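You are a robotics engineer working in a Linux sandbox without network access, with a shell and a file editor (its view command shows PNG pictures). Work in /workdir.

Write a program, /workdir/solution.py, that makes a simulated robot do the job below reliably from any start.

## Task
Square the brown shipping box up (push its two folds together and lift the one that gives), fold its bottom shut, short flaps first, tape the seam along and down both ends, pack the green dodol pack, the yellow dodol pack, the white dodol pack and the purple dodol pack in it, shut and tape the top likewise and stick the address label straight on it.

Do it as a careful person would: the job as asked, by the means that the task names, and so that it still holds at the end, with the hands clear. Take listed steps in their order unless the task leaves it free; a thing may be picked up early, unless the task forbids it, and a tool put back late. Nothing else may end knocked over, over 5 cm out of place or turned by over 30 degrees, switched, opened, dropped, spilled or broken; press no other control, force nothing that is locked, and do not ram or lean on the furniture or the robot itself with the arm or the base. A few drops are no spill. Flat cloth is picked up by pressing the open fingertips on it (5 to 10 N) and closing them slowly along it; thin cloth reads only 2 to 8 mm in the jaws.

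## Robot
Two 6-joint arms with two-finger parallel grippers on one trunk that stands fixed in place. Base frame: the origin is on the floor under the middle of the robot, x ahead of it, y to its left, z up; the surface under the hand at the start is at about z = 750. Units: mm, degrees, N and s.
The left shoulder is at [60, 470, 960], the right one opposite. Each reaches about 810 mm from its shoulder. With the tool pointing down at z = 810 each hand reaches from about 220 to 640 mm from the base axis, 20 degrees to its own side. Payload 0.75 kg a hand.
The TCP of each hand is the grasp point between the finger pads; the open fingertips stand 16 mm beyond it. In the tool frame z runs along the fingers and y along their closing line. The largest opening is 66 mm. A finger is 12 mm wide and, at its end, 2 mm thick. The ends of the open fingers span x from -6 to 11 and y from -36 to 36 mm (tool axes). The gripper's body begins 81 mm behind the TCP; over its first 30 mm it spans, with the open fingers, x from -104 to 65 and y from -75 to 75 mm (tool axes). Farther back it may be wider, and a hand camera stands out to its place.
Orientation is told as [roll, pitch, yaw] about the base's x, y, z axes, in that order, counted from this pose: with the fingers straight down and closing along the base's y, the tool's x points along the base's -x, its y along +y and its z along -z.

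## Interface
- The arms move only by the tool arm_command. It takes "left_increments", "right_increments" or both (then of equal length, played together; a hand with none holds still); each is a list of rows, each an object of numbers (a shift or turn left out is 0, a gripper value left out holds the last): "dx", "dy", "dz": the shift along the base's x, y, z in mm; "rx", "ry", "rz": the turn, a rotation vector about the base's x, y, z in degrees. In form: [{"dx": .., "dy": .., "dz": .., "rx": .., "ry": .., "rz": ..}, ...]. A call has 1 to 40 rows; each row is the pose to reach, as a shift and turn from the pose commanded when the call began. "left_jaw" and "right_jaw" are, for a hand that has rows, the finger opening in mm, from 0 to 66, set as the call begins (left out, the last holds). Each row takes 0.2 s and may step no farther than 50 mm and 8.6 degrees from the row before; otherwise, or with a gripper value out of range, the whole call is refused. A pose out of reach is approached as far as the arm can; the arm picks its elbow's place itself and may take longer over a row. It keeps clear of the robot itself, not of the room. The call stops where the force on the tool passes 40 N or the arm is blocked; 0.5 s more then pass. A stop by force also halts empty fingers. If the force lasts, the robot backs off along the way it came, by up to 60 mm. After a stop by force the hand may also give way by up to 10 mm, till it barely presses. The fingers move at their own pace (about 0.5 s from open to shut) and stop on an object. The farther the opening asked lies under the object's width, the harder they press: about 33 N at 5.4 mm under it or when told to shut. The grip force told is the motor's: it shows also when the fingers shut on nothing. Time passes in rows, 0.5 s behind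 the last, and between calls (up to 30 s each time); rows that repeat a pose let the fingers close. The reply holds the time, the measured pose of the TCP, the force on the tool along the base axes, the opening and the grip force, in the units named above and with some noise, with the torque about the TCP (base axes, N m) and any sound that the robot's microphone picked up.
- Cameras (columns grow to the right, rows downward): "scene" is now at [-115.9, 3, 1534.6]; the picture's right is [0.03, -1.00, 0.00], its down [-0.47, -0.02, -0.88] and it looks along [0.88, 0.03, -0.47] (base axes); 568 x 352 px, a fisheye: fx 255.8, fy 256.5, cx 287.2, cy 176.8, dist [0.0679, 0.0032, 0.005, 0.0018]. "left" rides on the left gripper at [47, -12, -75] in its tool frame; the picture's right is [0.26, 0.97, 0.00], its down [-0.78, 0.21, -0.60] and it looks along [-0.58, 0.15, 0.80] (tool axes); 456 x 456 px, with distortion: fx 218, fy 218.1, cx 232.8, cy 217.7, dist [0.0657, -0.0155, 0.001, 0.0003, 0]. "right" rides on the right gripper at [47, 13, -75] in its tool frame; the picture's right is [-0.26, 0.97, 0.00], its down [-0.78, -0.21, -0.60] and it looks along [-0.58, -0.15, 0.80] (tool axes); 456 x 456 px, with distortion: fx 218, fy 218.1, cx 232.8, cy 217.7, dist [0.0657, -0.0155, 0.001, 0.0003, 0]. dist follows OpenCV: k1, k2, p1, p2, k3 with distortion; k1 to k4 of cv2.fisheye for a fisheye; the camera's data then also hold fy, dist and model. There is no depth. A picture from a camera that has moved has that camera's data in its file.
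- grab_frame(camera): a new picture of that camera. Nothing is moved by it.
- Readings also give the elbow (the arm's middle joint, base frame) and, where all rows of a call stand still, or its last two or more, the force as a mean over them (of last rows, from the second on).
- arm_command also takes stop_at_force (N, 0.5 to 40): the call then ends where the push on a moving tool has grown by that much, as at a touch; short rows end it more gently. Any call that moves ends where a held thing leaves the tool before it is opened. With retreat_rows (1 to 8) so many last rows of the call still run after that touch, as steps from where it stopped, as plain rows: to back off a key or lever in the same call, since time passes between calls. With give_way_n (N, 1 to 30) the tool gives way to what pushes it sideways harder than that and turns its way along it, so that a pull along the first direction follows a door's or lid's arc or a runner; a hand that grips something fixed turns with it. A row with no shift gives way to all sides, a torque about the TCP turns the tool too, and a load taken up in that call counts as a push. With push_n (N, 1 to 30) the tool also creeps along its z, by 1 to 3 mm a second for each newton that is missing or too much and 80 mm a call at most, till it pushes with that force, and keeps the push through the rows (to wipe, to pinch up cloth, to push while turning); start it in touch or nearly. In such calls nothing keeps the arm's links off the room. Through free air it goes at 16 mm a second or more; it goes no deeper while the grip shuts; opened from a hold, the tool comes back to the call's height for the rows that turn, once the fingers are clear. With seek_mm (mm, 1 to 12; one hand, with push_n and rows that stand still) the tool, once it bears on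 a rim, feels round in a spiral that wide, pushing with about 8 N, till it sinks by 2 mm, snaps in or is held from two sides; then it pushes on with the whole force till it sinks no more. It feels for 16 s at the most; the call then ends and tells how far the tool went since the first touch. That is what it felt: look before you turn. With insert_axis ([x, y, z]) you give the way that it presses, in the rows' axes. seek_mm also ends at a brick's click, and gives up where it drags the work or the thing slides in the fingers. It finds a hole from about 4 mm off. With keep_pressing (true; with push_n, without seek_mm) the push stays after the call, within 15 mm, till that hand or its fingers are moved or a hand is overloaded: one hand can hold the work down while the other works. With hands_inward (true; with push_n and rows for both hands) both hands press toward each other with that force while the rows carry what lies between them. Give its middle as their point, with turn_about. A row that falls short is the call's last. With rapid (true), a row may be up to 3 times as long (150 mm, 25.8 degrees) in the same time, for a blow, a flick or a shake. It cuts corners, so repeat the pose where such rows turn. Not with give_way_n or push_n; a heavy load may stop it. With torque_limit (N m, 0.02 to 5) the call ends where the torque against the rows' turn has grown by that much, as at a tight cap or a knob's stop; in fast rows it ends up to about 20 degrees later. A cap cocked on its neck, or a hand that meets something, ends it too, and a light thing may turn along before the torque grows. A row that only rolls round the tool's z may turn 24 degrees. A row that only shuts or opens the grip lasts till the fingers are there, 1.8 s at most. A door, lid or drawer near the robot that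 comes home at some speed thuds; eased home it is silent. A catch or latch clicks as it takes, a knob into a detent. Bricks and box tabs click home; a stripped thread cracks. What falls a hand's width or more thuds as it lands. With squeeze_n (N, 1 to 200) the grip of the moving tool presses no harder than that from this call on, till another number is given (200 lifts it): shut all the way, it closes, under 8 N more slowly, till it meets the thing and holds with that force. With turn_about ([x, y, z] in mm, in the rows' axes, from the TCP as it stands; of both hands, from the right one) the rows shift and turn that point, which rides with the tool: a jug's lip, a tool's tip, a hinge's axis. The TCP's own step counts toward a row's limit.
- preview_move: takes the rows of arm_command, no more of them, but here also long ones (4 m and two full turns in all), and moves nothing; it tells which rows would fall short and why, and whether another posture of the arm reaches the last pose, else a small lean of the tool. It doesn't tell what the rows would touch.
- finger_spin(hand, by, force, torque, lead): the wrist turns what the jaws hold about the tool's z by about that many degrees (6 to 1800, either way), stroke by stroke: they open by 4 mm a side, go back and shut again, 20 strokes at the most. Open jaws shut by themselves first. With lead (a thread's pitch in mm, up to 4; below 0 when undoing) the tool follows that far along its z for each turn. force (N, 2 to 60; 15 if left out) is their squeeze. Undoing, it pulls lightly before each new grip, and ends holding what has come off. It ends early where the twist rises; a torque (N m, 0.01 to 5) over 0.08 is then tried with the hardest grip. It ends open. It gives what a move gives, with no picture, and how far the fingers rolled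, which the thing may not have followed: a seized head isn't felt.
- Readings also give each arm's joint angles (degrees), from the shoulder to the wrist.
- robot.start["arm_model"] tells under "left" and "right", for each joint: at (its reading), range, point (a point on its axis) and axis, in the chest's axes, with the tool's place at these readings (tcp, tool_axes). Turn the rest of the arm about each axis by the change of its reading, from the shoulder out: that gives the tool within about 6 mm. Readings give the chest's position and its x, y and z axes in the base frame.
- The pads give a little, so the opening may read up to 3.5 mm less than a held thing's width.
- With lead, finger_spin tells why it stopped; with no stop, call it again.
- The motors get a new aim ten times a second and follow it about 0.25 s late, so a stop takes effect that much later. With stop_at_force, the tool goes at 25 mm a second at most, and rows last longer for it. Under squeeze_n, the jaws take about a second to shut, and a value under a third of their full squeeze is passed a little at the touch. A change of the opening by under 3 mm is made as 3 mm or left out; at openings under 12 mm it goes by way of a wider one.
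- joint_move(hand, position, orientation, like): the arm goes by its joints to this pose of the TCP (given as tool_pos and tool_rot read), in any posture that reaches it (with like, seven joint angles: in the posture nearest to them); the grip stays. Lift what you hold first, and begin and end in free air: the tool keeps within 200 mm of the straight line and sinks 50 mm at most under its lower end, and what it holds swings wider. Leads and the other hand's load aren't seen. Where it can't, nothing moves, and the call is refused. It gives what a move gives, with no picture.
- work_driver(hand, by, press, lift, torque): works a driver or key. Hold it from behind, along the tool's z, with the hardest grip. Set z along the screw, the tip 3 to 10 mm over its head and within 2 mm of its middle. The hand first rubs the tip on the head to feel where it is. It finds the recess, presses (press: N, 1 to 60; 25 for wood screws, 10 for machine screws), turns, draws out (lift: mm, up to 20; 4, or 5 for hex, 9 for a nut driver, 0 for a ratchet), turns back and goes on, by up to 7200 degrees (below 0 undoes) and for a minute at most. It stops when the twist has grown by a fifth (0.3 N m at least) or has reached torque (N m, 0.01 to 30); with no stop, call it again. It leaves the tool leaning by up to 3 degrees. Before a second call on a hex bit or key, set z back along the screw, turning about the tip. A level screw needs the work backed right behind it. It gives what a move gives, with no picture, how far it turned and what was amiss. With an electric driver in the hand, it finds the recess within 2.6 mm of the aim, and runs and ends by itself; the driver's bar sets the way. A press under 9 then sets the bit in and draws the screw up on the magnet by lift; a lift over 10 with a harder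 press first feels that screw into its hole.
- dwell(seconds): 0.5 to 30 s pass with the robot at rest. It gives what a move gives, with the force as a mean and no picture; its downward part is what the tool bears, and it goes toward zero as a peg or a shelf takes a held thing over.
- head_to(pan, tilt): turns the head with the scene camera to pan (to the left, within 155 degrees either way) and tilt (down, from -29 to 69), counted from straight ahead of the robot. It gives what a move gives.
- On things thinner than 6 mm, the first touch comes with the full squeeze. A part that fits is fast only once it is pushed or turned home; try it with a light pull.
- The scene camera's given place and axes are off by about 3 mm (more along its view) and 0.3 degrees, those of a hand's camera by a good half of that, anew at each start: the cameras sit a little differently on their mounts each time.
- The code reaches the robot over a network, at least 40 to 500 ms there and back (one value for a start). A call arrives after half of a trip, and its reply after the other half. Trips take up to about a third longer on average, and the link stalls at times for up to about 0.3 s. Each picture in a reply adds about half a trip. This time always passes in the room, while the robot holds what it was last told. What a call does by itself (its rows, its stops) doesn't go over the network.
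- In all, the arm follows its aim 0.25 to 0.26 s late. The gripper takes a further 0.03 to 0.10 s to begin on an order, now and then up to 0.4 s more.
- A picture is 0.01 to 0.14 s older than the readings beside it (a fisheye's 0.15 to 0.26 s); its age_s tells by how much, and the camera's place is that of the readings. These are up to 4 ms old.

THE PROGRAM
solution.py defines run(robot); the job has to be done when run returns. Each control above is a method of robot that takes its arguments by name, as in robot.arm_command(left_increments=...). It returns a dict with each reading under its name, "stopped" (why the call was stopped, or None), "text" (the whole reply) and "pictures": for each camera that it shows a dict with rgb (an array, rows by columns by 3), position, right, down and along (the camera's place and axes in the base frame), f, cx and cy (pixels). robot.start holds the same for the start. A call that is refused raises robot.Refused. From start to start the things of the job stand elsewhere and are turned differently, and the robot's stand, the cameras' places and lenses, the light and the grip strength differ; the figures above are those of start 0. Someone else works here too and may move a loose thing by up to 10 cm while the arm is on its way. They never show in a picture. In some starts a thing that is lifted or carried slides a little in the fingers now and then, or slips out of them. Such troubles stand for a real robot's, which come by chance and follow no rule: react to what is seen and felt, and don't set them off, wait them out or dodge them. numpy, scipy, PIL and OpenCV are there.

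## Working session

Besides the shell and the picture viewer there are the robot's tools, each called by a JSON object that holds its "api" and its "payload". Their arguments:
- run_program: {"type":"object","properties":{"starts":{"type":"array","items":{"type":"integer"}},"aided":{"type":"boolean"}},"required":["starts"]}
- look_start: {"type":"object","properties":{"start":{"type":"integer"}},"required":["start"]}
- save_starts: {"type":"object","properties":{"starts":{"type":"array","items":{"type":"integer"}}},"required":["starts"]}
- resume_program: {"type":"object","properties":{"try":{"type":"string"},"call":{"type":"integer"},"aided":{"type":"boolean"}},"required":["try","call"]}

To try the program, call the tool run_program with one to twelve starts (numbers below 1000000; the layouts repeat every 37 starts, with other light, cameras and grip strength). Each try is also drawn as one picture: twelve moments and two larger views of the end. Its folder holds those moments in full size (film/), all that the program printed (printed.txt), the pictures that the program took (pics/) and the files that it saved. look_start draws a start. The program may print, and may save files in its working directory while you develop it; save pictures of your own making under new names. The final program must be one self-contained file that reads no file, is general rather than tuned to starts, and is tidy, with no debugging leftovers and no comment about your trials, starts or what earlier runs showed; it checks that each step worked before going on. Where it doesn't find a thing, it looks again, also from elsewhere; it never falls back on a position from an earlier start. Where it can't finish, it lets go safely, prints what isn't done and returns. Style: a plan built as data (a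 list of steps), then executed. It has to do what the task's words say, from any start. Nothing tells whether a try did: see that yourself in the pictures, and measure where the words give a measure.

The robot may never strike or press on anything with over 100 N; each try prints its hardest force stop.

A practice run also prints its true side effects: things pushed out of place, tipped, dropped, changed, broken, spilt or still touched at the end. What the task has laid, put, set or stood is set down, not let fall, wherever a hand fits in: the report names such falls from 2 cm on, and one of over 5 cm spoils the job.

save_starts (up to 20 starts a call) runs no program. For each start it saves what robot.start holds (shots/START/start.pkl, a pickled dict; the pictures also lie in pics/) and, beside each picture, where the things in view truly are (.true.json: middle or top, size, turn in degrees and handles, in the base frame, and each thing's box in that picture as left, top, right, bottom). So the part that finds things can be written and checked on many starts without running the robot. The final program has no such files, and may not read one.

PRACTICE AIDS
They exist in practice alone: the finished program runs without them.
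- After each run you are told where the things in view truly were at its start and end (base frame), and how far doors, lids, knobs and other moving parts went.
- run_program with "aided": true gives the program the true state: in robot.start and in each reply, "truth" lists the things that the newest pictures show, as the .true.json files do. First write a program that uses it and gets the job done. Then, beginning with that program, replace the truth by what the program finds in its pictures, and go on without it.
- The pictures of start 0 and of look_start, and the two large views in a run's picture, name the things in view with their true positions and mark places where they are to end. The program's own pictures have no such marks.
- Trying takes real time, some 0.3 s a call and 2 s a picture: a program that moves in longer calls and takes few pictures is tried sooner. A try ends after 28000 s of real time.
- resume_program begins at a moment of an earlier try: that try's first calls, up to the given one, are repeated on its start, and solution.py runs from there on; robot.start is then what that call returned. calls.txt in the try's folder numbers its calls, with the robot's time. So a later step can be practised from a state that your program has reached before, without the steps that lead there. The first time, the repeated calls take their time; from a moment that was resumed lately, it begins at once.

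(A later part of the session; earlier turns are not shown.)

```bash
cd /workdir; cat src/base.py src/cam.py src/boxmodel.py
```

```text
import math
import time

import cv2
import numpy as np
from scipy.optimize import least_squares
from scipy.spatial.transform import Rotation

# ---------------------------------------------------------------- geometry

UP = np.array([0.0, 0.0, 1.0])
TOOL_DOWN = np.diag([-1.0, 1.0, -1.0])
SIDE = {"left": 1.0, "right": -1.0}
OTHER = {"left": "right", "right": "left"}


def vec(*v):
    return np.array(v, float)


def unit(v):
    v = np.asarray(v, float)
    return v / np.linalg.norm(v)


def rot(axis, degrees):
    return Rotation.from_rotvec(unit(axis) * math.radians(degrees)).as_matrix()


def rotvec(R):
    return np.degrees(Rotation.from_matrix(R).as_rotvec())


def from_rotvec(v):
    return Rotation.from_rotvec(np.radians(v)).as_matrix()


def pose(R=None, p=None):
    T = np.eye(4)
    if R is not None:
        T[:3, :3] = R
    if p is not None:
        T[:3, 3] = p
    return T


def inv(T):
    return pose(T[:3, :3].T, -T[:3, :3].T @ T[:3, 3])


def apply(T, points):
    return np.asarray(points, float) @ T[:3, :3].T + T[:3, 3]


def shifted(T, d):
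    return pose(T[:3, :3], T[:3, 3] + np.asarray(d, float))


def tool_axes(along, closing):
    """Axes of a tool whose fingers point `along` and close as nearly as can be along `closing`."""
    z = unit(along)
    y = unit(np.asarray(closing, float) - z * np.dot(closing, z))
    return np.column_stack([np.cross(y, z), y, z])


def blend(A, B, t):
    R = from_rotvec(t * rotvec(B[:3, :3] @ A[:3, :3].T)) @ A[:3, :3]
    return pose(R, A[:3, 3] + t * (B[:3, 3] - A[:3, 3]))


def gap(A, B):
    """Distance (mm) and angle (degrees) between two poses."""
    return np.linalg.norm(A[:3, 3] - B[:3, 3]), np.linalg.norm(rotvec(B[:3, :3] @ A[:3, :3].T))


def wrap(degrees, period=360.0):
    return (degrees + period / 2) % period - period / 2


# ---------------------------------------------------------------- arm kinematics

UPPER_ARM, UPPER_ARM_BEND, FOREARM, HAND_LENGTH = 305.9, 11.31, 300.0, 199.8
JOINT_LOW = vec(-175, -104, 2, -175, -105, -175)
JOINT_HIGH = vec(175, 70, 178, 175, 126, 175)
Y_AXIS = vec(0, 1, 0)


def shoulder(hand):
    return vec(60, 470 * SIDE[hand], 960)


def forward(hand, q):
    """Tool pose, elbow and wrist for six joint angles."""
    s = -SIDE[hand]
    R = rot(UP, s * q[0])
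    elbow = shoulder(hand) + R @ rot(Y_AXIS, q[1] + UPPER_ARM_BEND) @ (UP * UPPER_ARM)
    R = R @ rot(Y_AXIS, q[1] + q[2])
    wrist = elbow + R[:, 2] * FOREARM
    R = R @ rot(UP, s * q[3]) @ rot(Y_AXIS, q[4]) @ rot(UP, s * q[5])
    return pose(R, wrist + R[:, 2] * HAND_LENGTH), elbow, wrist


def postures(hand, T):
    """Both wrist postures for a tool pose, within the joints' ranges or not; none if it is too far."""
    s = -SIDE[hand]
    w = T[:3, 3] - T[:3, 2] * HAND_LENGTH - shoulder(hand)
    d = np.linalg.norm(w)
    if not 60 < d < UPPER_ARM + FOREARM - 0.5:
        return []
    swing = math.degrees(math.atan2(w[1], w[0]))
    lift = math.degrees(math.acos((UPPER_ARM ** 2 + d * d - FOREARM ** 2) / (2 * UPPER_ARM * d)))
    bend = 180 - math.degrees(math.acos((UPPER_ARM ** 2 + FOREARM ** 2 - d * d) / (2 * UPPER_ARM * FOREARM)))
    q1 = math.degrees(math.acos(w[2] / d)) - lift - UPPER_ARM_BEND
    q2 = bend + UPPER_ARM_BEND
    M = (rot(UP, swing) @ rot(Y_AXIS, q1 + q2)).T @ T[:3, :3]
    a = math.degrees(math.atan2(M[1, 2], M[0, 2]))
    b = math.degrees(math.acos(np.clip(M[2, 2], -1, 1)))
    c = math.degrees(math.atan2(M[2, 1], -M[2, 0]))
    return [vec(s * swing, q1, q2, s * a, b, s * c),
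            vec(s * swing, q1, q2, s * wrap(a + 180), -b, s * wrap(c + 180))]


def joint_margin(q):
    return float(min((q - JOINT_LOW).min(), (JOINT_HIGH - q).min()))


def read_pose(reply, hand):
    R = Rotation.from_euler("xyz", reply[hand + "_tool_rot"], degrees=True).as_matrix() @ TOOL_DOWN
    return pose(R, reply[hand + "_tool_pos"])


def read_joints(reply, hand):
    return np.delete(np.array(reply[hand + "_joint angles"], float), 2)


def euler(T):
    return [float(a) for a in Rotation.from_matrix(T[:3, :3] @ TOOL_DOWN.T).as_euler("xyz", degrees=True)]


# ---------------------------------------------------------------- cameras

class View:
    """A picture with the lens and the pose (camera to base) it was taken with."""

    def __init__(self, picture):
        self.rgb = np.asarray(picture["rgb"])
        axes = np.column_stack([picture["right"], picture["down"], picture["along"]])
        self.T = pose(Rotation.from_matrix(axes).as_matrix(), picture["position"])
        self.f = vec(picture["f"], picture.get("fy", picture["f"]))
        self.c = vec(picture["cx"], picture["cy"])
        self.dist = np.asarray(picture["dist"], float)
        self.fisheye = picture["model"] == "fisheye"

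    def pixels(self, points):
        """Where points of the camera's own frame show; far outside the picture if behind it."""
        P = np.asarray(points, float)
        x, y, z = P[..., 0], P[..., 1], P[..., 2]
        k = self.dist
        if self.fisheye:
            r = np.hypot(x, y) + 1e-9
            t = np.arctan2(r, z)
            s = t * (1 + k[0] * t ** 2 + k[1] * t ** 4 + k[2] * t ** 6 + k[3] * t ** 8) / r
            u, v = x * s, y * s
        else:
            z = np.maximum(z, 1e-3)
            x, y = x / z, y / z
            r2 = np.minimum(x * x + y * y, 3.0)
            s = 1 + k[0] * r2 + k[1] * r2 ** 2 + k[4] * r2 ** 3
            u = x * s + 2 * k[2] * x * y + k[3] * (r2 + 2 * x * x)
            v = y * s + k[2] * (r2 + 2 * y * y) + 2 * k[3] * x * y
        return np.stack([u, v], -1) * self.f + self.c

    def project(self, points):
        return self.pixels(apply(inv(self.T), points))

    def rays(self, pixels):
        """Unit directions, in the base frame, that these pixels look along."""
        px = np.asarray(pixels, float)
        K = np.array([[self.f[0], 0, self.c[0]], [0, self.f[1], self.c[1]], [0, 0, 1]])
        undistort = cv2.fisheye.undistortPoints if self.fisheye else cv2.undistortPoints
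        xy = undistort(px.reshape(-1, 1, 2), K, self.dist).reshape(-1, 2)
        d = np.c_[xy, np.ones(len(xy))] @ self.T[:3, :3].T
        return (d / np.linalg.norm(d, axis=1, keepdims=True)).reshape(px.shape[:-1] + (3,))

    def on_level(self, pixels, z):
        d = self.rays(pixels)
        return self.T[:3, 3] + d * ((z - self.T[2, 3]) / d[..., 2:3])

    def sample(self, points, image=None):
        """The picture's values at a grid of points."""
        px = self.project(points).astype(np.float32)
        return cv2.remap(self.rgb if image is None else image, px[..., 0], px[..., 1], cv2.INTER_LINEAR)


# ---------------------------------------------------------------- the box as twelve hinged plates

TABLE_Z = 750.0
LENGTH, WIDTH, BOARD, FLAP, SLOT = 220.0, 160.0, 3.5, 81.0, 3.0
HALF_HEIGHT = (48.0, 44.0, 48.0, 44.0)
BOTTOM, TOP = 0, 1


def box_plates(square, flaps):
    """Middles, axes and half sizes of the four walls and eight flaps in the box's own frame.

    x runs along the long walls and z toward the top. `square` is 90 when squared up; flaps[end][wall]
    is 0 for a flap in line with its wall and 90 for a shut one. Walls 0 and 2 are the long ones.
    """
    a = math.radians(square)
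    across = vec(-math.cos(a), math.sin(a), 0)
    outward = vec(math.sin(a), math.cos(a), 0)
    x, y = vec(1, 0, 0), vec(0, 1, 0)
    middle = np.array([-across * WIDTH / 2, -x * LENGTH / 2, across * WIDTH / 2, x * LENGTH / 2])
    normal = np.array([-y, -outward, y, outward])
    along = np.array([x, across, x, across])
    middle = middle + normal * BOARD / 2
    height = np.array(HALF_HEIGHT)
    half = vec(LENGTH, WIDTH, LENGTH, WIDTH) / 2
    up = np.tile(UP, (4, 1))
    middles, axes = [middle], [np.stack([along, up, normal], -1)]
    sizes = [np.c_[half, height, np.full(4, BOARD / 2)]]
    for end, sign in ((BOTTOM, -1), (TOP, 1)):
        t = np.radians(flaps[end])[:, None]
        out = sign * up * np.cos(t) - normal * np.sin(t)
        middles.append(middle + sign * up * height[:, None] + out * FLAP / 2)
        axes.append(np.stack([along, out, normal * np.cos(t) + sign * up * np.sin(t)], -1))
        sizes.append(np.c_[half - SLOT, np.full(4, FLAP / 2), np.full(4, BOARD / 2)])
    return np.concatenate(middles), np.concatenate(axes), np.concatenate(sizes)


class Box:
    def __init__(self, T, square=90.0, flaps=None):
        self.T, self.square = T, square
        self.flaps = np.zeros((2, 4)) if flaps is None else np.array(flaps, float)

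    def plates(self):
        middles, axes, sizes = box_plates(self.square, self.flaps)
        return apply(self.T, middles), self.T[:3, :3] @ axes, sizes


def hits(plates, origin, rays):
    """Distance along each ray to each plate; infinite where it misses."""
    middles, axes, sizes = plates
    o = np.einsum("pi,pij->pj", origin - middles, axes)
    d = np.einsum("ni,pij->npj", rays, axes)
    d = np.where(np.abs(d) < 1e-9, 1e-9, d)
    a, b = (-sizes - o) / d, (sizes - o) / d
    near, far = np.minimum(a, b).max(-1), np.maximum(a, b).min(-1)
    return np.where((near <= far) & (near > 0), near, np.inf)
```

```bash
cd /workdir; cat src/arms.py src/debug.py
```

```text
# ---------------------------------------------------------------- moving soft arms accurately

SAG = vec(1.0, 0.19, 0.10, 0.7, 0.4, 1.5)
FRICTION = vec(0.19, 0.62, 0.25, 0.24, 0.33, 0.30)
FRICTION_PER_LOAD = vec(0, 0.07, 0.11, 0, 0, 0)
HOME_POSTURE = vec(0, 0, 90, 0, 90, 0)
ROW_KEYS = ("dx", "dy", "dz", "rx", "ry", "rz")


class Failed(Exception):
    """A step did not work."""


def joint_torques(hand, q, load, push, tip):
    """What each joint bears (N m) with a held `load` (kg, middle) while its `tip` pushes with a force."""
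    T, elbow, wrist = forward(hand, q)
    s, base = -SIDE[hand], shoulder(hand)
    pitch = rot(UP, s * q[0])[:, 1]
    forearm = unit(wrist - elbow)
    axes = np.array([s * UP, pitch, pitch, s * forearm, rot(forearm, s * q[3]) @ pitch, s * T[:3, 2]])
    origins = np.array([base, base, elbow, wrist, wrist, wrist])
    torques = np.zeros(6)
    weight = -9.81 * UP
    for force, at, joints in ((0.8 * weight, base + 0.75 * (elbow - base), 2),
                              (0.75 * weight, elbow + 0.55 * (wrist - elbow), 3),
                              (0.9 * weight, apply(T, (-8, 0, -120)), 6),
                              (load[0] * weight, apply(T, load[1]), 6), (-push, apply(T, tip), 6)):
        moments = np.cross((at - origins[:joints]) / 1000, force)
        torques[:joints] += (axes[:joints] * moments).sum(1)
    return torques


def nearest_posture(hand, T, like):
    found = postures(hand, T)
    return min(found, key=lambda q: np.abs(wrap(q - like))[3:].sum()) if found else None


def in_range(q, margin=3.0):
    return q is not None and joint_margin(q) > margin and q[2] > 24


class Arm:
    """One arm: its calibration, what it was last told and the joint angles it truly has."""

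    def __init__(self, hand, reply):
        self.hand = hand
        self.offsets = np.zeros(6)
        self.mount = np.eye(4)
        self.load = (0.0, np.zeros(3))
        self.push, self.tip = np.zeros(3), vec(0, 0, 16)
        self.lean = np.zeros(6)
        self.bias = np.zeros((2, 6))
        self.read(reply)
        self.told, self.aim_q = self.read_T, self.q

    def read(self, reply):
        self.read_T = read_pose(reply, self.hand)
        joints = read_joints(reply, self.hand)
        solved = nearest_posture(self.hand, self.read_T, joints)
        self.read_q = solved if solved is not None and np.abs(solved - joints).max() < 1.5 else joints
        self.opening = reply[self.hand + "_gripper_width"]
        self.force = np.array(reply[self.hand + "_wrist_force"])

    @property
    def q(self):
        return self.read_q + self.offsets

    @property
    def T(self):
        return forward(self.hand, self.q)[0]

    @property
    def aim(self):
        return forward(self.hand, self.aim_q)[0]

    def solve(self, poses):
        """Joint angles along a path, or None where the arm cannot follow it."""
        path, q = [], self.aim_q
        for T in poses:
            nxt = nearest_posture(self.hand, T, q)
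            if not in_range(nxt, 1.5) or np.abs(nxt - q).max() > 70:
                return None
            path.append(nxt)
            q = nxt
        return path

    def order(self, q, push):
        """The pose to tell the robot so that the joints come to rest at q, sag and friction allowed for."""
        self.lean = np.clip(self.lean + 2.5 * (q - self.aim_q), -1, 1)
        self.aim_q, self.push = q, push
        return self.told_for(q)

    def told_for(self, q):
        torques = joint_torques(self.hand, q, self.load, self.push, self.tip)
        told = q - self.offsets - SAG * torques + self.lean * (FRICTION + FRICTION_PER_LOAD * np.abs(torques))
        told += (self.bias[0] * (1 - self.lean) + self.bias[1] * (1 + self.lean)) / 2
        told = np.clip(told, JOINT_LOW + 0.5, JOINT_HIGH - 0.5)
        told[2] = max(told[2], 19.0)
        return forward(self.hand, told)[0]


def pushing(place):
    """A place on a path is a pose, or a pose and the force to push with there."""
    return place if isinstance(place, tuple) else (place, np.zeros(3))


def spaced(starts, paths, step, turn):
    """The paths of one or two hands cut into rows of pose and push that keep in step with each other."""
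    rows, at = {h: [] for h in paths}, {h: pushing(place) for h, place in starts.items()}
    for i in range(max(map(len, paths.values()))):
        to = {h: pushing(p[min(i, len(p) - 1)]) for h, p in paths.items()}
        n = math.ceil(max(max(*np.divide(gap(at[h][0], to[h][0]), (step, turn)),
                              np.linalg.norm(at[h][1] - to[h][1]) / 3, 1) for h in paths))
        for h in paths:
            rows[h] += [(blend(at[h][0], to[h][0], t), at[h][1] + t * (to[h][1] - at[h][1]))
                        for t in np.arange(1, n + 1) / n]
        at = to
    return rows


class Body:
    """Both arms and the cameras, in true coordinates."""

    def __init__(self, robot):
        self.robot = robot
        self.reply = robot.start
        self.arms = {h: Arm(h, robot.start) for h in SIDE}
        self.scene_fix = np.eye(4)

    def __getitem__(self, hand):
        return self.arms[hand]

    def call(self, name, **arguments):
        self.reply = getattr(self.robot, name)(**arguments)
        for arm in self.arms.values():
            arm.read(self.reply)
        return self.reply["stopped"]

    def send(self, told, jaws=None, **options):
        """Plays told poses; after a stop, takes the place where the arms are as their aim."""
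        rows = spaced({h: self[h].told for h in told}, told, 48, 8.3)
        rows = {h: [T for T, _ in places] for h, places in rows.items()}
        for k in range(0, len(next(iter(rows.values()))), 40):
            arguments = dict(options)
            for hand, poses in rows.items():
                A = self[hand].told
                arguments[hand + "_increments"] = [
                    dict(zip(ROW_KEYS, map(float, np.r_[B[:3, 3] - A[:3, 3], rotvec(B[:3, :3] @ A[:3, :3].T)])))
                    for B in poses[k:k + 40]]
                self[hand].told = poses[k:k + 40][-1]
                if jaws and hand in jaws:
                    arguments[hand + "_jaw"] = float(jaws[hand])
            stopped = self.call("arm_command", **arguments)
            if stopped:
                print("stopped:", stopped)
                for hand in rows:
                    self.swing(hand, self[hand].T, self[hand].q)
                return stopped
        return None

    def go(self, paths, jaws=None, step=36.0, turn=7.0, hold=0, **options):
        """Moves one or both hands along straight lines through the given poses."""
        rows = spaced({h: (self[h].aim, self[h].push) for h in paths}, paths, step, turn)
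        rows = {h: places + places[-1:] * hold for h, places in rows.items()}
        solved = {h: self[h].solve([T for T, _ in places]) for h, places in rows.items()}
        for hand, path in solved.items():
            if path is None:
                raise Failed(f"the {hand} hand cannot follow a path to {rows[hand][-1][0][:3, 3].round()}")
        told = {h: [self[h].order(q, push) for q, (_, push) in zip(solved[h], rows[h])] for h in rows}
        return self.send(told, jaws, **options)

    def move(self, hand, *poses, jaw=None, **options):
        return self.go({hand: list(poses)}, None if jaw is None else {hand: jaw}, **options)

    def grip(self, hand, opening, **options):
        return self.send({hand: [self[hand].told] * 2}, {hand: opening}, **options)

    def swing(self, hand, T, like=HOME_POSTURE):
        """Goes by the joints; this also makes the told pose known exactly."""
        arm = self[hand]
        T, arm.push = pushing(T)
        q = nearest_posture(hand, T, like)
        if q is None:
            raise Failed(f"the {hand} hand cannot reach {T[:3, 3].round()}")
        arm.lean, arm.aim_q = np.clip(q - arm.q, -1, 1), q
        arm.told = arm.told_for(q)
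        return self.call("joint_move", hand=hand, position=[float(x) for x in arm.told[:3, 3]],
                         orientation=euler(arm.told), like=[float(x) for x in np.insert(q, 2, 0)])

    def settle(self, *hands):
        """After a move in free air: learns from what error remains, for the moves to come."""
        for hand in hands:
            arm = self[hand]
            if gap(arm.T, arm.aim)[0] > 12:
                raise Failed(f"something blocks the {hand} hand")
            error = np.clip(arm.aim_q - arm.q, -0.5, 0.5)
            arm.bias += 0.6 * error * [arm.lean < -0.8, arm.lean > 0.8]

    def look(self, camera):
        reply = self.robot.grab_frame(camera=camera)
        view = View(reply["pictures"][camera])
        if camera in SIDE:
            arm = self[camera]
            view.in_tool, view.read_q = inv(arm.read_T) @ view.T, arm.read_q
            view.T = arm.T @ arm.mount @ view.in_tool
        else:
            view.T = self.scene_fix @ view.T
        view.reply = reply
        return view

import pickle, json, os
np.set_printoptions(precision=1, suppress=True, linewidth=200)
DRY = False
KNOWN = {26: {"left": vec(-.13, .14, -.58, 1.04, .21, 1.6), "right": vec(-.75, -.7, .62, 2.43, -.74, -.73)}}

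def truth(r):
    return {x["name"].replace("brown shipping box", "box"): x for x in r.get("truth", [])}

def snap(b, cam, name=None):
    v = b.look(cam)
    if name:
        with open(name + ".pkl", "wb") as f:
            pickle.dump(dict(v.reply, readings={k: x for k, x in b.reply.items() if k not in ("pictures", "truth")}, camT=v.T, tools={h: b[h].T for h in SIDE}), f)
        cv2.imwrite(name + ".png", v.rgb[:, :, ::-1])
    return v

def show(b, tag, *hands):
    for h in hands or SIDE:
        a = b[h]
        print(tag, h[0], "t%.0f" % b.reply["time_s"], a.T[:3, 3], "e", a.T[:3, 3] - a.aim[:3, 3], "%.1f" % gap(a.T, a.aim)[1], "F", a.force.round(), "w", a.opening)

def down(p, yaw=0, tilt=0, az=None):
    """tool down, turned by yaw, leaning so that it points toward azimuth az"""
    az = yaw if az is None else az
    return pose(rot(rot(UP, az) @ vec(0, -1, 0), tilt) @ rot(UP, yaw) @ TOOL_DOWN if tilt else rot(UP, yaw) @ TOOL_DOWN, p)

def boxtruth(r, tag=""):
    t = truth(r)
    s = tag
    if "box" in t: s += " box %s yaw %s tilt %s" % (t["box"]["centre"], t["box"]["yaw"], t["box"]["tilt"])
    for k, x in t.items():
        if k.startswith("box ") and "now" in x: s += " %s=%d" % ("".join(w[0] for w in k.split()[1:]), x["now"])
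    print(s)

def begin(robot, start=26, sync=True):
    b = Body(robot)
    for h in SIDE:
        b[h].offsets = KNOWN[start][h]
        b[h].aim_q = b[h].q
        if sync: b.swing(h, b[h].T, b[h].q)
    return b

def guntruth(r, tag=""):
    t = truth(r)
    print(tag, [(k, {a: v for a, v in x.items() if a not in ("name", "box")}) for k, x in t.items() if "tape" in k])

def aim_cam(h, campos, target, up=UP, below=20):
    """tool pose whose camera stands at campos and sees target `below` degrees from the middle, away from the fingers"""
    Rc = Rotation.from_matrix(CAM_AXES[h]).as_matrix()
    z = unit(np.asarray(target, float) - campos)
    y = unit(up - z * np.dot(up, z))
    C = np.column_stack([np.cross(y, z), y, z]) @ rot(vec(1, 0, 0), -below)
    R = C @ Rc.T
    return pose(R, np.asarray(campos, float) - R @ CAM_AT[h])
CAM_AT = {"left": vec(47, -12, -75), "right": vec(47, 13, -75)}
CAM_AXES = {"left": np.array([[0.26, 0.97, 0.0], [-0.78, 0.21, -0.6], [-0.58, 0.15, 0.8]]).T, "right": np.array([[-0.26, 0.97, 0.0], [-0.78, -0.21, -0.6], [-0.58, -0.15, 0.8]]).T}

ROLLER = vec(141, -50, 0)
def gun_in_hand(b, H0, r):
    x = truth(r)["red tape gun"]; T = b["right"].T
    def make(p): return pose(from_rotvec((p[4], p[0], p[5])), (p[1], p[2], p[3])) @ H0
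    def res(p):
        G = T @ make(p)
        return np.r_[G[:3, 3] - x["centre"], apply(G, (-93.6, -18, 0)) - x["handles"][0], (math.degrees(math.acos(G[2, 2])) - x["tilt"]), p[4] * 0.7, p[5] * 0.3, p[1:4] * 0.02]
    f = least_squares(res, np.zeros(6)); print("in hand", f.x, "%.1f" % np.abs(f.fun).max())
    return make(f.x)

def touching(R, point, at):
    """pose with axes R whose tool-frame point `at` lies on `point`"""
    return pose(R, np.asarray(point, float) - R @ np.asarray(at, float))

def lean(az, t):
    """unit vector leaning t from straight down toward azimuth az"""
    a, t = math.radians(az), math.radians(t)
    return vec(math.cos(a) * math.sin(t), math.sin(a) * math.sin(t), -math.cos(t))

def best_flip(b, hand, poses):
    """the path as given or rolled by 180, whichever keeps the joints farther from their ends"""
    best = None
    for flip in (0, 180):
        path = [T @ pose(rot(UP, flip)) for T in poses]
        for q in postures(hand, path[0]):
            qs = []
            for T, _ in spaced({0: path[0]}, {0: path}, 30, 6)[0]:
                n = nearest_posture(hand, T, q)
                if n is None or np.abs(n - q).max() > 40: qs = None; break
                qs.append(n); q = n
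            if qs is None: continue
            score = min(min(joint_margin(q) for q in qs), 25) - 0.05 * np.abs(qs[0] - b[hand].q)[3:].sum()
            if best is None or score > best[0]: best = (score, path, qs)
    if best is None: raise Failed("no path for " + hand)
    print(hand, "score %.0f" % best[0], best[2][0], best[2][-1])
    return best[1], best[2][0]

def boxpose(r):
    """box frame from the truth of its walls and flaps"""
    t = truth(r); P, Q = [], []
    M = box_plates(90, np.zeros((2, 4)))[0]
    for w, n in enumerate(("front", "right", "back", "left")):
        x = t.get("box %s wall" % n) if w else t.get("box")
        if x: P.append(M[w]); Q.append(x["centre"])
        for e, s in (("bottom", -1), ("top", 1)):
            x = t.get("box %s %s flap" % (n, e))
            if x: P.append(M[w] + UP * s * HALF_HEIGHT[w]); Q.append(x["pivot"])
    P, Q = np.array(P), np.array(Q, float)
    R = Rotation.align_vectors(Q - Q.mean(0), P - P.mean(0))[0].as_matrix()
    T = pose(R, Q.mean(0) - R @ P.mean(0))
    print("box at", T[:3, 3], "x", T[:3, 0].round(2).tolist(), "z", T[:3, 2].round(2).tolist(), "n", len(P), "err %.1f" % np.abs(apply(T, P) - Q).max())
    return T

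LOG = []
_call = Body.call
def _logged(self, name, **a):
    out = _call(self, name, **a)
    r = self.reply
    for h in SIDE:
        arm = self[h]
        tq = nearest_posture(h, arm.told, arm.read_q)
        if tq is not None and not out: LOG.append((h, name, r["time_s"], tq, arm.read_q, r[h + "_wrist_force"], r[h + "_torque"], arm.lean, arm.load[0]))
    if not DRY:
        with open("log.pkl", "wb") as f: pickle.dump(LOG, f)
    return out
Body.call = _logged
def heard(b): return [l for l in b.reply["text"].split("\n") if "heard" in l]

def station(B, z=930.5): return pose(rot(UP, wrap(math.degrees(math.atan2(B[1, 0], B[0, 0])), 180)), (B[0, 3], B[1, 3], z))
def finger(S, h, x, y, z, tilt, turn=0, roll=0, which=0, side=11):
    s = SIDE[h]
    M = rot(UP, turn) @ rot(vec(0, 1, 0), roll) @ tool_axes(lean(-90 * s, tilt), (s, 0, 0))
    return S @ touching(M, (x, y, z), (side, which * s * 34, 16))
def roller_at(S, H, x, z, tilt=0, y=0, f=(0, 0)):
    M = rot(Y_AXIS, -tilt) @ np.column_stack([(0, 0, -1), (1, 0, 0), (0, -1, 0)])
    return S @ pose(M, vec(x, y, z) - M @ ROLLER) @ inv(H), S[:3, :3] @ vec(f[0], 0, f[1])
GUN_H = inv(down((-52, -18, -4), 0, 38) @ pose(rot(UP, 180)))
import io, contextlib
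def gun_report(b, tag, r, S, H, h):
    with contextlib.redirect_stdout(io.StringIO()):
        S2 = station(boxpose(r), S[2, 3])
        H2 = gun_in_hand(b, H, r) if not DRY and "red tape gun" in truth(r) else H
    R = b["right"]; G = inv(S2) @ R.T @ H2; D = inv(S) @ S2
    print(tag, "roller", apply(G, ROLLER), "kin", apply(inv(S) @ R.T @ H, ROLLER), "tilt %.0f" % math.degrees(math.atan2(G[0, 0], -G[2, 0])), "skew %.0f" % math.degrees(G[0, 2]), "box", D[:2, 3], "%.1f" % math.degrees(D[1, 0]), h, "dq", nearest_posture("right", R.told, R.read_q) - R.read_q)

def route(b, hand, *options, quiet=False):
    """the best of several paths, and the posture to begin it in"""
    best = None
    for k, path in enumerate(options):
        poses = [T for T, _ in spaced({0: path[0]}, {0: path}, 30, 6)[0]]
        for q in postures(hand, poses[0]):
            qs = [q]
            for T in poses:
                n = nearest_posture(hand, T, qs[-1])
                if not in_range(n, 2) or np.abs(n - qs[-1]).max() > 35: break
                qs.append(n)
            else:
                score = min(min(joint_margin(q) for q in qs), 25) - 0.03 * np.abs(qs[0] - b[hand].q)[3:].sum()
                if best is None or score > best[0]: best = (score, k, qs)
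    if best is None: raise Failed("no path for " + hand)
    if not quiet: print(hand, "option", best[1], "score %.0f" % best[0], best[2][0], best[2][-1], "min|q5| %.0f" % min(abs(q[4]) for q in best[2]))
    return options[best[1]], best[2][0]

def gun_back(b, G=pose(rot(UP, 10), (459, -498, 779)), turn=238):
    R = b["right"]
    grasp = G @ down((-58, -18, 0), 180)
    def held(p, yaw, at): M = rot(UP, yaw) @ rot(Y_AXIS, p) @ GUN_H[:3, :3].T; return pose(M, at)
    path = [shifted(grasp, (0, 0, 70)), grasp] + [shifted(grasp, G[:3, :3] @ vec(193 * (1 - math.cos(a)), 0, 193 * math.sin(a))) for a in (0.25, 0.5, 0.75)] + [held(38, 10 + turn * t, (450, -500 + 80 * t, 1000 + 50 * t)) for t in np.linspace(0, 1, 6)] + [held(85, 10 + turn, (500, -330, 1100))]
    b.move("right", shifted(R.aim, (60, -120, 0)), *path[:4:-1], step=25)
    b.move("right", path[4], path[3], step=10)
    R.load = (0.25, vec(50, 0, 45))
    b.move("right", path[2], path[1], step=10)
    R.load, R.tip = (0, vec(0, 0, 0)), vec(0, 0, 16)
    b.move("right", path[1], hold=2)
    b.grip("right", 46); b.move("right", path[0], shifted(path[0], (0, 0, 130)), jaw=46)
```

```bash
cd /workdir; cat exp/e31.py; echo ------; cat exp/e11.py; echo -----; cat dry.py; cat mk.sh; tail -30 runs/040_start26/printed.txt
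```

```text
def run(robot):
    b = begin(robot, sync=False)
    R, L = b["right"], b["left"]
    for h in SIDE: b.swing(h, b[h].T, b[h].q)
    S = station(boxpose(snap(b, "scene", "s0").reply))
    def palm(h, z, pitch, roll, off=0, f=0):
        s = SIDE[h]
        along = lean(-90 * s, 90 - pitch)
        M = rot(along, -s * roll) @ tool_axes(along, (-s, 0, 0))
        at = (3.5, 0, 16)
        return S @ touching(M, (0, s * (83.5 + off + 7.5 * math.sin(math.radians(pitch))), z - 930.5), at), S[:3, 1] * -s * f
    F = 7
    def path(h, way):
        return [palm(h, 960, 45, 0, 50), palm(h, 853, 45, 0, 10), palm(h, 853, 45, 0), palm(h, 853, 45, 0, 0, F), palm(h, 900, 40, 0, 0, F), palm(h, 1000, 0, 0, 0, F)] + [palm(h, 1000, 0, way * a, 0, F) for a in (45, 90, 135, 180)] + [palm(h, 870, 42, way * 180, 0, F), palm(h, 825, 45, way * 180, 0, F), palm(h, 825, 45, way * 180), palm(h, 835, 45, way * 180, 25), palm(h, 960, 45, way * 180, 50)]
    for way in (1, -1):
        try: plans = {h: route(b, h, path(h, way)) for h in SIDE}; good = plans
        except Failed as e: print(way, e)
    print("camera up", good["left"][0][0][0][2, 0], good["right"][0][0][0][2, 0])
    P = {h: good[h][0] for h in SIDE}
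    for h in SIDE:
        b[h].tip = vec(3.5, 0, 16); b.swing(h, P[h][0], good[h][1])
    def step(tag, i, j, **kw):
        b.go({h: P[h][i:j] for h in SIDE}, **kw); show(b, tag); r = snap(b, "scene", tag).reply
        print(heard(b), [nearest_posture(h, b[h].told, b[h].read_q) - b[h].read_q for h in SIDE]); boxpose(r)
    b.go({h: P[h][1:2] for h in SIDE}, {h: 66 for h in SIDE}); b.settle(*SIDE)
    step("grip", 2, 4, step=4)
    for z in (859, 865, 875, 890):
        b.go({h: [palm(h, z, 45, 0, 0, F)] for h in SIDE}, step=5); show(b, "z%d" % z); boxpose(snap(b, "scene", "z%d" % z).reply)
        print([nearest_posture(h, b[h].told, b[h].read_q) - b[h].read_q for h in SIDE])
    snap(b, "left", "l"); snap(b, "right", "r")
------

def run(robot):
    b = begin(robot)
    B0 = boxpose(snap(b, "scene", "s0").reply)
    h = "right"
    psi = math.radians(0)
    grasp = pose(tool_axes((math.sin(psi), 0, math.cos(psi)), (0, 1, 0)), (0, 81.7, -129 + 22))
    def state(pitch, yaw, extra):
        a = math.radians(pitch)
        R = rot(UP, yaw) @ rot(Y_AXIS, pitch) @ np.column_stack([(0, 1, 0), (0, 0, 1), (1, 0, 0)])
        return pose(R, (440, -190, 750 + 129 * math.sin(a) + 83.5 * math.cos(a) + extra))
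    G0 = B0 @ grasp
    path = [shifted(G0, -40 * G0[:3, 2]), G0] + [state(p, y, 30) @ grasp for p, y in ((0, 0), (20, -5), (40, -15), (60, -30), (75, -45), (85, -60), (90, -75), (90, -90))] + [state(90, -90, 0) @ grasp]
    path, q0 = best_flip(b, h, path)
    b.move("left", shifted(b["left"].aim, (0, 100, 200)))
    b.move(h, shifted(b[h].aim, (0, -40, 1080 - b[h].aim[2, 3])), jaw=40)
    b.swing(h, shifted(path[0], (0, 0, 100)), q0)
    def go(i, j, **kw):
        b.move(h, *path[i:j], **kw); show(b, "%d" % j, h); r = snap(b, "scene", "s%d" % j).reply; boxtruth(r); boxpose(r)
    go(0, 1); b.settle(h)
    go(1, 2, step=15)
    b.grip(h, 0); show(b, "grip", h)
    go(2, 3, step=8)
    go(3, 5, step=15, turn=5)
    go(5, 7, step=15, turn=5)
    go(7, 10, step=15, turn=5)
    go(10, 11, step=6)
    b.grip(h, 40)
    b.move(h, shifted(path[-1], -70 * path[-1][:3, 2]))
    r = snap(b, "scene", "end").reply; boxtruth(r); boxpose(r)
-----
#!/usr/bin/env python3
# dry.py state.pkl [solution.py]: runs the program on a purely kinematic robot (pictures and truth frozen) to check reach
import sys,pickle,os,runpy,numpy as np
S=runpy.run_path(os.path.abspath(sys.argv[2] if len(sys.argv)>2 else '/workdir/solution.py'))
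globals().update({k:v for k,v in S.items() if not k.startswith('__')})
r=pickle.load(open(sys.argv[1],'rb'))
class Fake:
    class Refused(Exception): pass
    def __init__(s):
        s.frame=r; s.state=dict(r.get('readings',r)); s.start=dict(s.state); s.state['stopped']=None
        s.T={h:read_pose(s.state,h) for h in SIDE}; s.q={h:read_joints(s.state,h) for h in SIDE}
    def out(s,dt):
        s.state['time_s']+=dt
        for h in SIDE:
            s.state[h+'_tool_pos']=list(s.T[h][:3,3]); s.state[h+'_tool_rot']=euler(s.T[h]); s.state[h+'_joint angles']=list(np.insert(s.q[h],2,0))
        return dict(s.state)
    def arm_command(s,**a):
        n=0
        for h in SIDE:
            A=s.T[h]
            for row in a.get(h+'_increments',[]):
                s.T[h]=pose(from_rotvec([row[k] for k in('rx','ry','rz')])@A[:3,:3],A[:3,3]+[row[k] for k in('dx','dy','dz')])
                s.q[h]=nearest_posture(h,s.T[h],s.q[h]); n=len(a[h+'_increments'])
            if h+'_jaw' in a: s.state[h+'_gripper_width']=a[h+'_jaw']
        return s.out(0.7+0.2*n)
    def joint_move(s,hand,position,orientation,like):
        s.T[hand]=read_pose({hand+'_tool_pos':position,hand+'_tool_rot':orientation},hand); s.q[hand]=nearest_posture(hand,s.T[hand],np.delete(like,2)); return s.out(2)
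    def head_to(s,**a): return s.out(1)
    def dwell(s,seconds): return s.out(seconds)
    def grab_frame(s,camera): return dict(s.frame,pictures={camera:list(s.frame['pictures'].values())[0]})
os.makedirs('/tmp/dry',exist_ok=True); os.chdir('/tmp/dry')
g=S['run'].__globals__
g['DRY']=True
g['Body'].settle=lambda *a,**k:None
for n in ('show','boxtruth'): g[n]=lambda *a,**k:None
f=Fake(); S['run'](f); print('dry ok, t',f.state['time_s'])
#!/bin/bash
# usage: mk.sh files...  -> solution.py
cat "$@" > /workdir/solution.py && python3 -m py_compile /workdir/solution.py && echo built
box at [398.  -54.5 879. ] x [0.92, -0.39, 0.0] z [0.0, 0.0, -1.0] n 9 err 0.2
left option 0 score 10 [  29.3   35.9   65.2 -134.   -77.7  -93.5] [  29.8   35.8   64.4 -134.1  -77.9   87.6] min|q5| 63
right option 0 score 1 [  32.9   -9.5  130.7 -127.2  -29.9  -74.4] [  33.5   -9.2  129.4 -128.9  -30.2  107.9] min|q5| 20
left option 0 score 17 [29.3 35.9 65.2 46.  77.7 86.5] [ 29.8  35.8  64.4  45.9  77.9 -92.4] min|q5| 63
right option 0 score 12 [ 32.9  -9.5 130.7  52.8  29.9 105.6] [ 33.5  -9.2 129.4  51.1  30.2 -72.1] min|q5| 20
camera up 0.7071067811865475 0.7071067811865475
grip l t733 [436.9  37.3 860.2] e [-1.  -2.7 -1.6] 0.5 F [-6. 24.  1.] w 66.0
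grip r t733 [ 356.8 -148.   860. ] e [-1.2  1.  -1.9] 0.4 F [ -7. -16.   4.] w 65.7
[] [array([ 3.3, -0.7, -0.6,  1.6,  0.2, -0.4]), array([ 0.9, -0.3, -1.2,  0.3,  0.4, -0.2])]
box at [397.7 -55.5 879. ] x [0.92, -0.39, 0.0] z [0.0, -0.0, -1.0] n 10 err 0.4
z859 l t735 [434.8  36.2 863. ] e [-3.2 -3.8 -4.8] 0.7 F [15. 10. -5.] w 66.0
z859 r t735 [ 355.6 -148.8  864.3] e [-2.4  0.1 -3.6] 0.9 F [ -6. -16.  -5.] w 65.7
box at [397.3 -56.4 879. ] x [0.92, -0.39, 0.0] z [0.0, -0.0, -1.0] n 10 err 0.4
[array([ 3. , -2.7, -0.8,  1.6,  0.6, -0.4]), array([ 0.9, -2.5, -1.3,  1.3,  0.4, -1.3])]
z865 l t737 [435.5  36.4 876.9] e [-2.5 -3.6  3. ] 0.8 F [10. 11. -6.] w 66.0
z865 r t737 [ 355.6 -148.8  870.5] e [-2.5  0.2 -3.3] 0.5 F [ -7. -15.  -5.] w 65.7
box at [397.5 -56.5 879. ] x [0.92, -0.39, 0.0] z [0.0, -0.0, -1.0] n 10 err 0.5
[array([ 3. , -2.7, -0.8,  1.6,  0.6, -0.4]), array([ 0.9, -2.4, -1.5, -0.2,  0.3,  0.2])]
z875 l t739 [434.   36.6 885.4] e [-4.  -3.4  1.6] 0.8 F [ 5. 15. -5.] w 66.0
z875 r t739 [ 355.  -148.9  881.2] e [-3.   0.  -2.7] 0.4 F [ -7. -14.  -5.] w 65.7
box at [397.3 -56.7 879.4] x [0.92, -0.39, 0.0] z [0.0, 0.01, -1.0] n 10 err 0.7
[array([ 3. , -2.7, -1. ,  1.6,  0.6, -0.6]), array([ 0.8, -2.2, -1.7, -0.4,  0.4,  0.5])]
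z890 l t741 [433.6  36.4 899.9] e [-4.4 -3.6  1.1] 0.8 F [ 3. 15. -6.] w 66.0
z890 r t741 [ 355.6 -149.2  895.9] e [-2.4 -0.3 -2.9] 0.5 F [ -6. -15.  -5.] w 65.7
box at [397.4 -56.8 879.3] x [0.92, -0.39, -0.0] z [0.0, 0.0, -1.0] n 10 err 0.7
[array([ 2.9, -2.8, -1. ,  1.6,  0.4, -0.6]), array([ 0.8, -2.2, -1.8, -0.6,  0.7,  0.6])]
```

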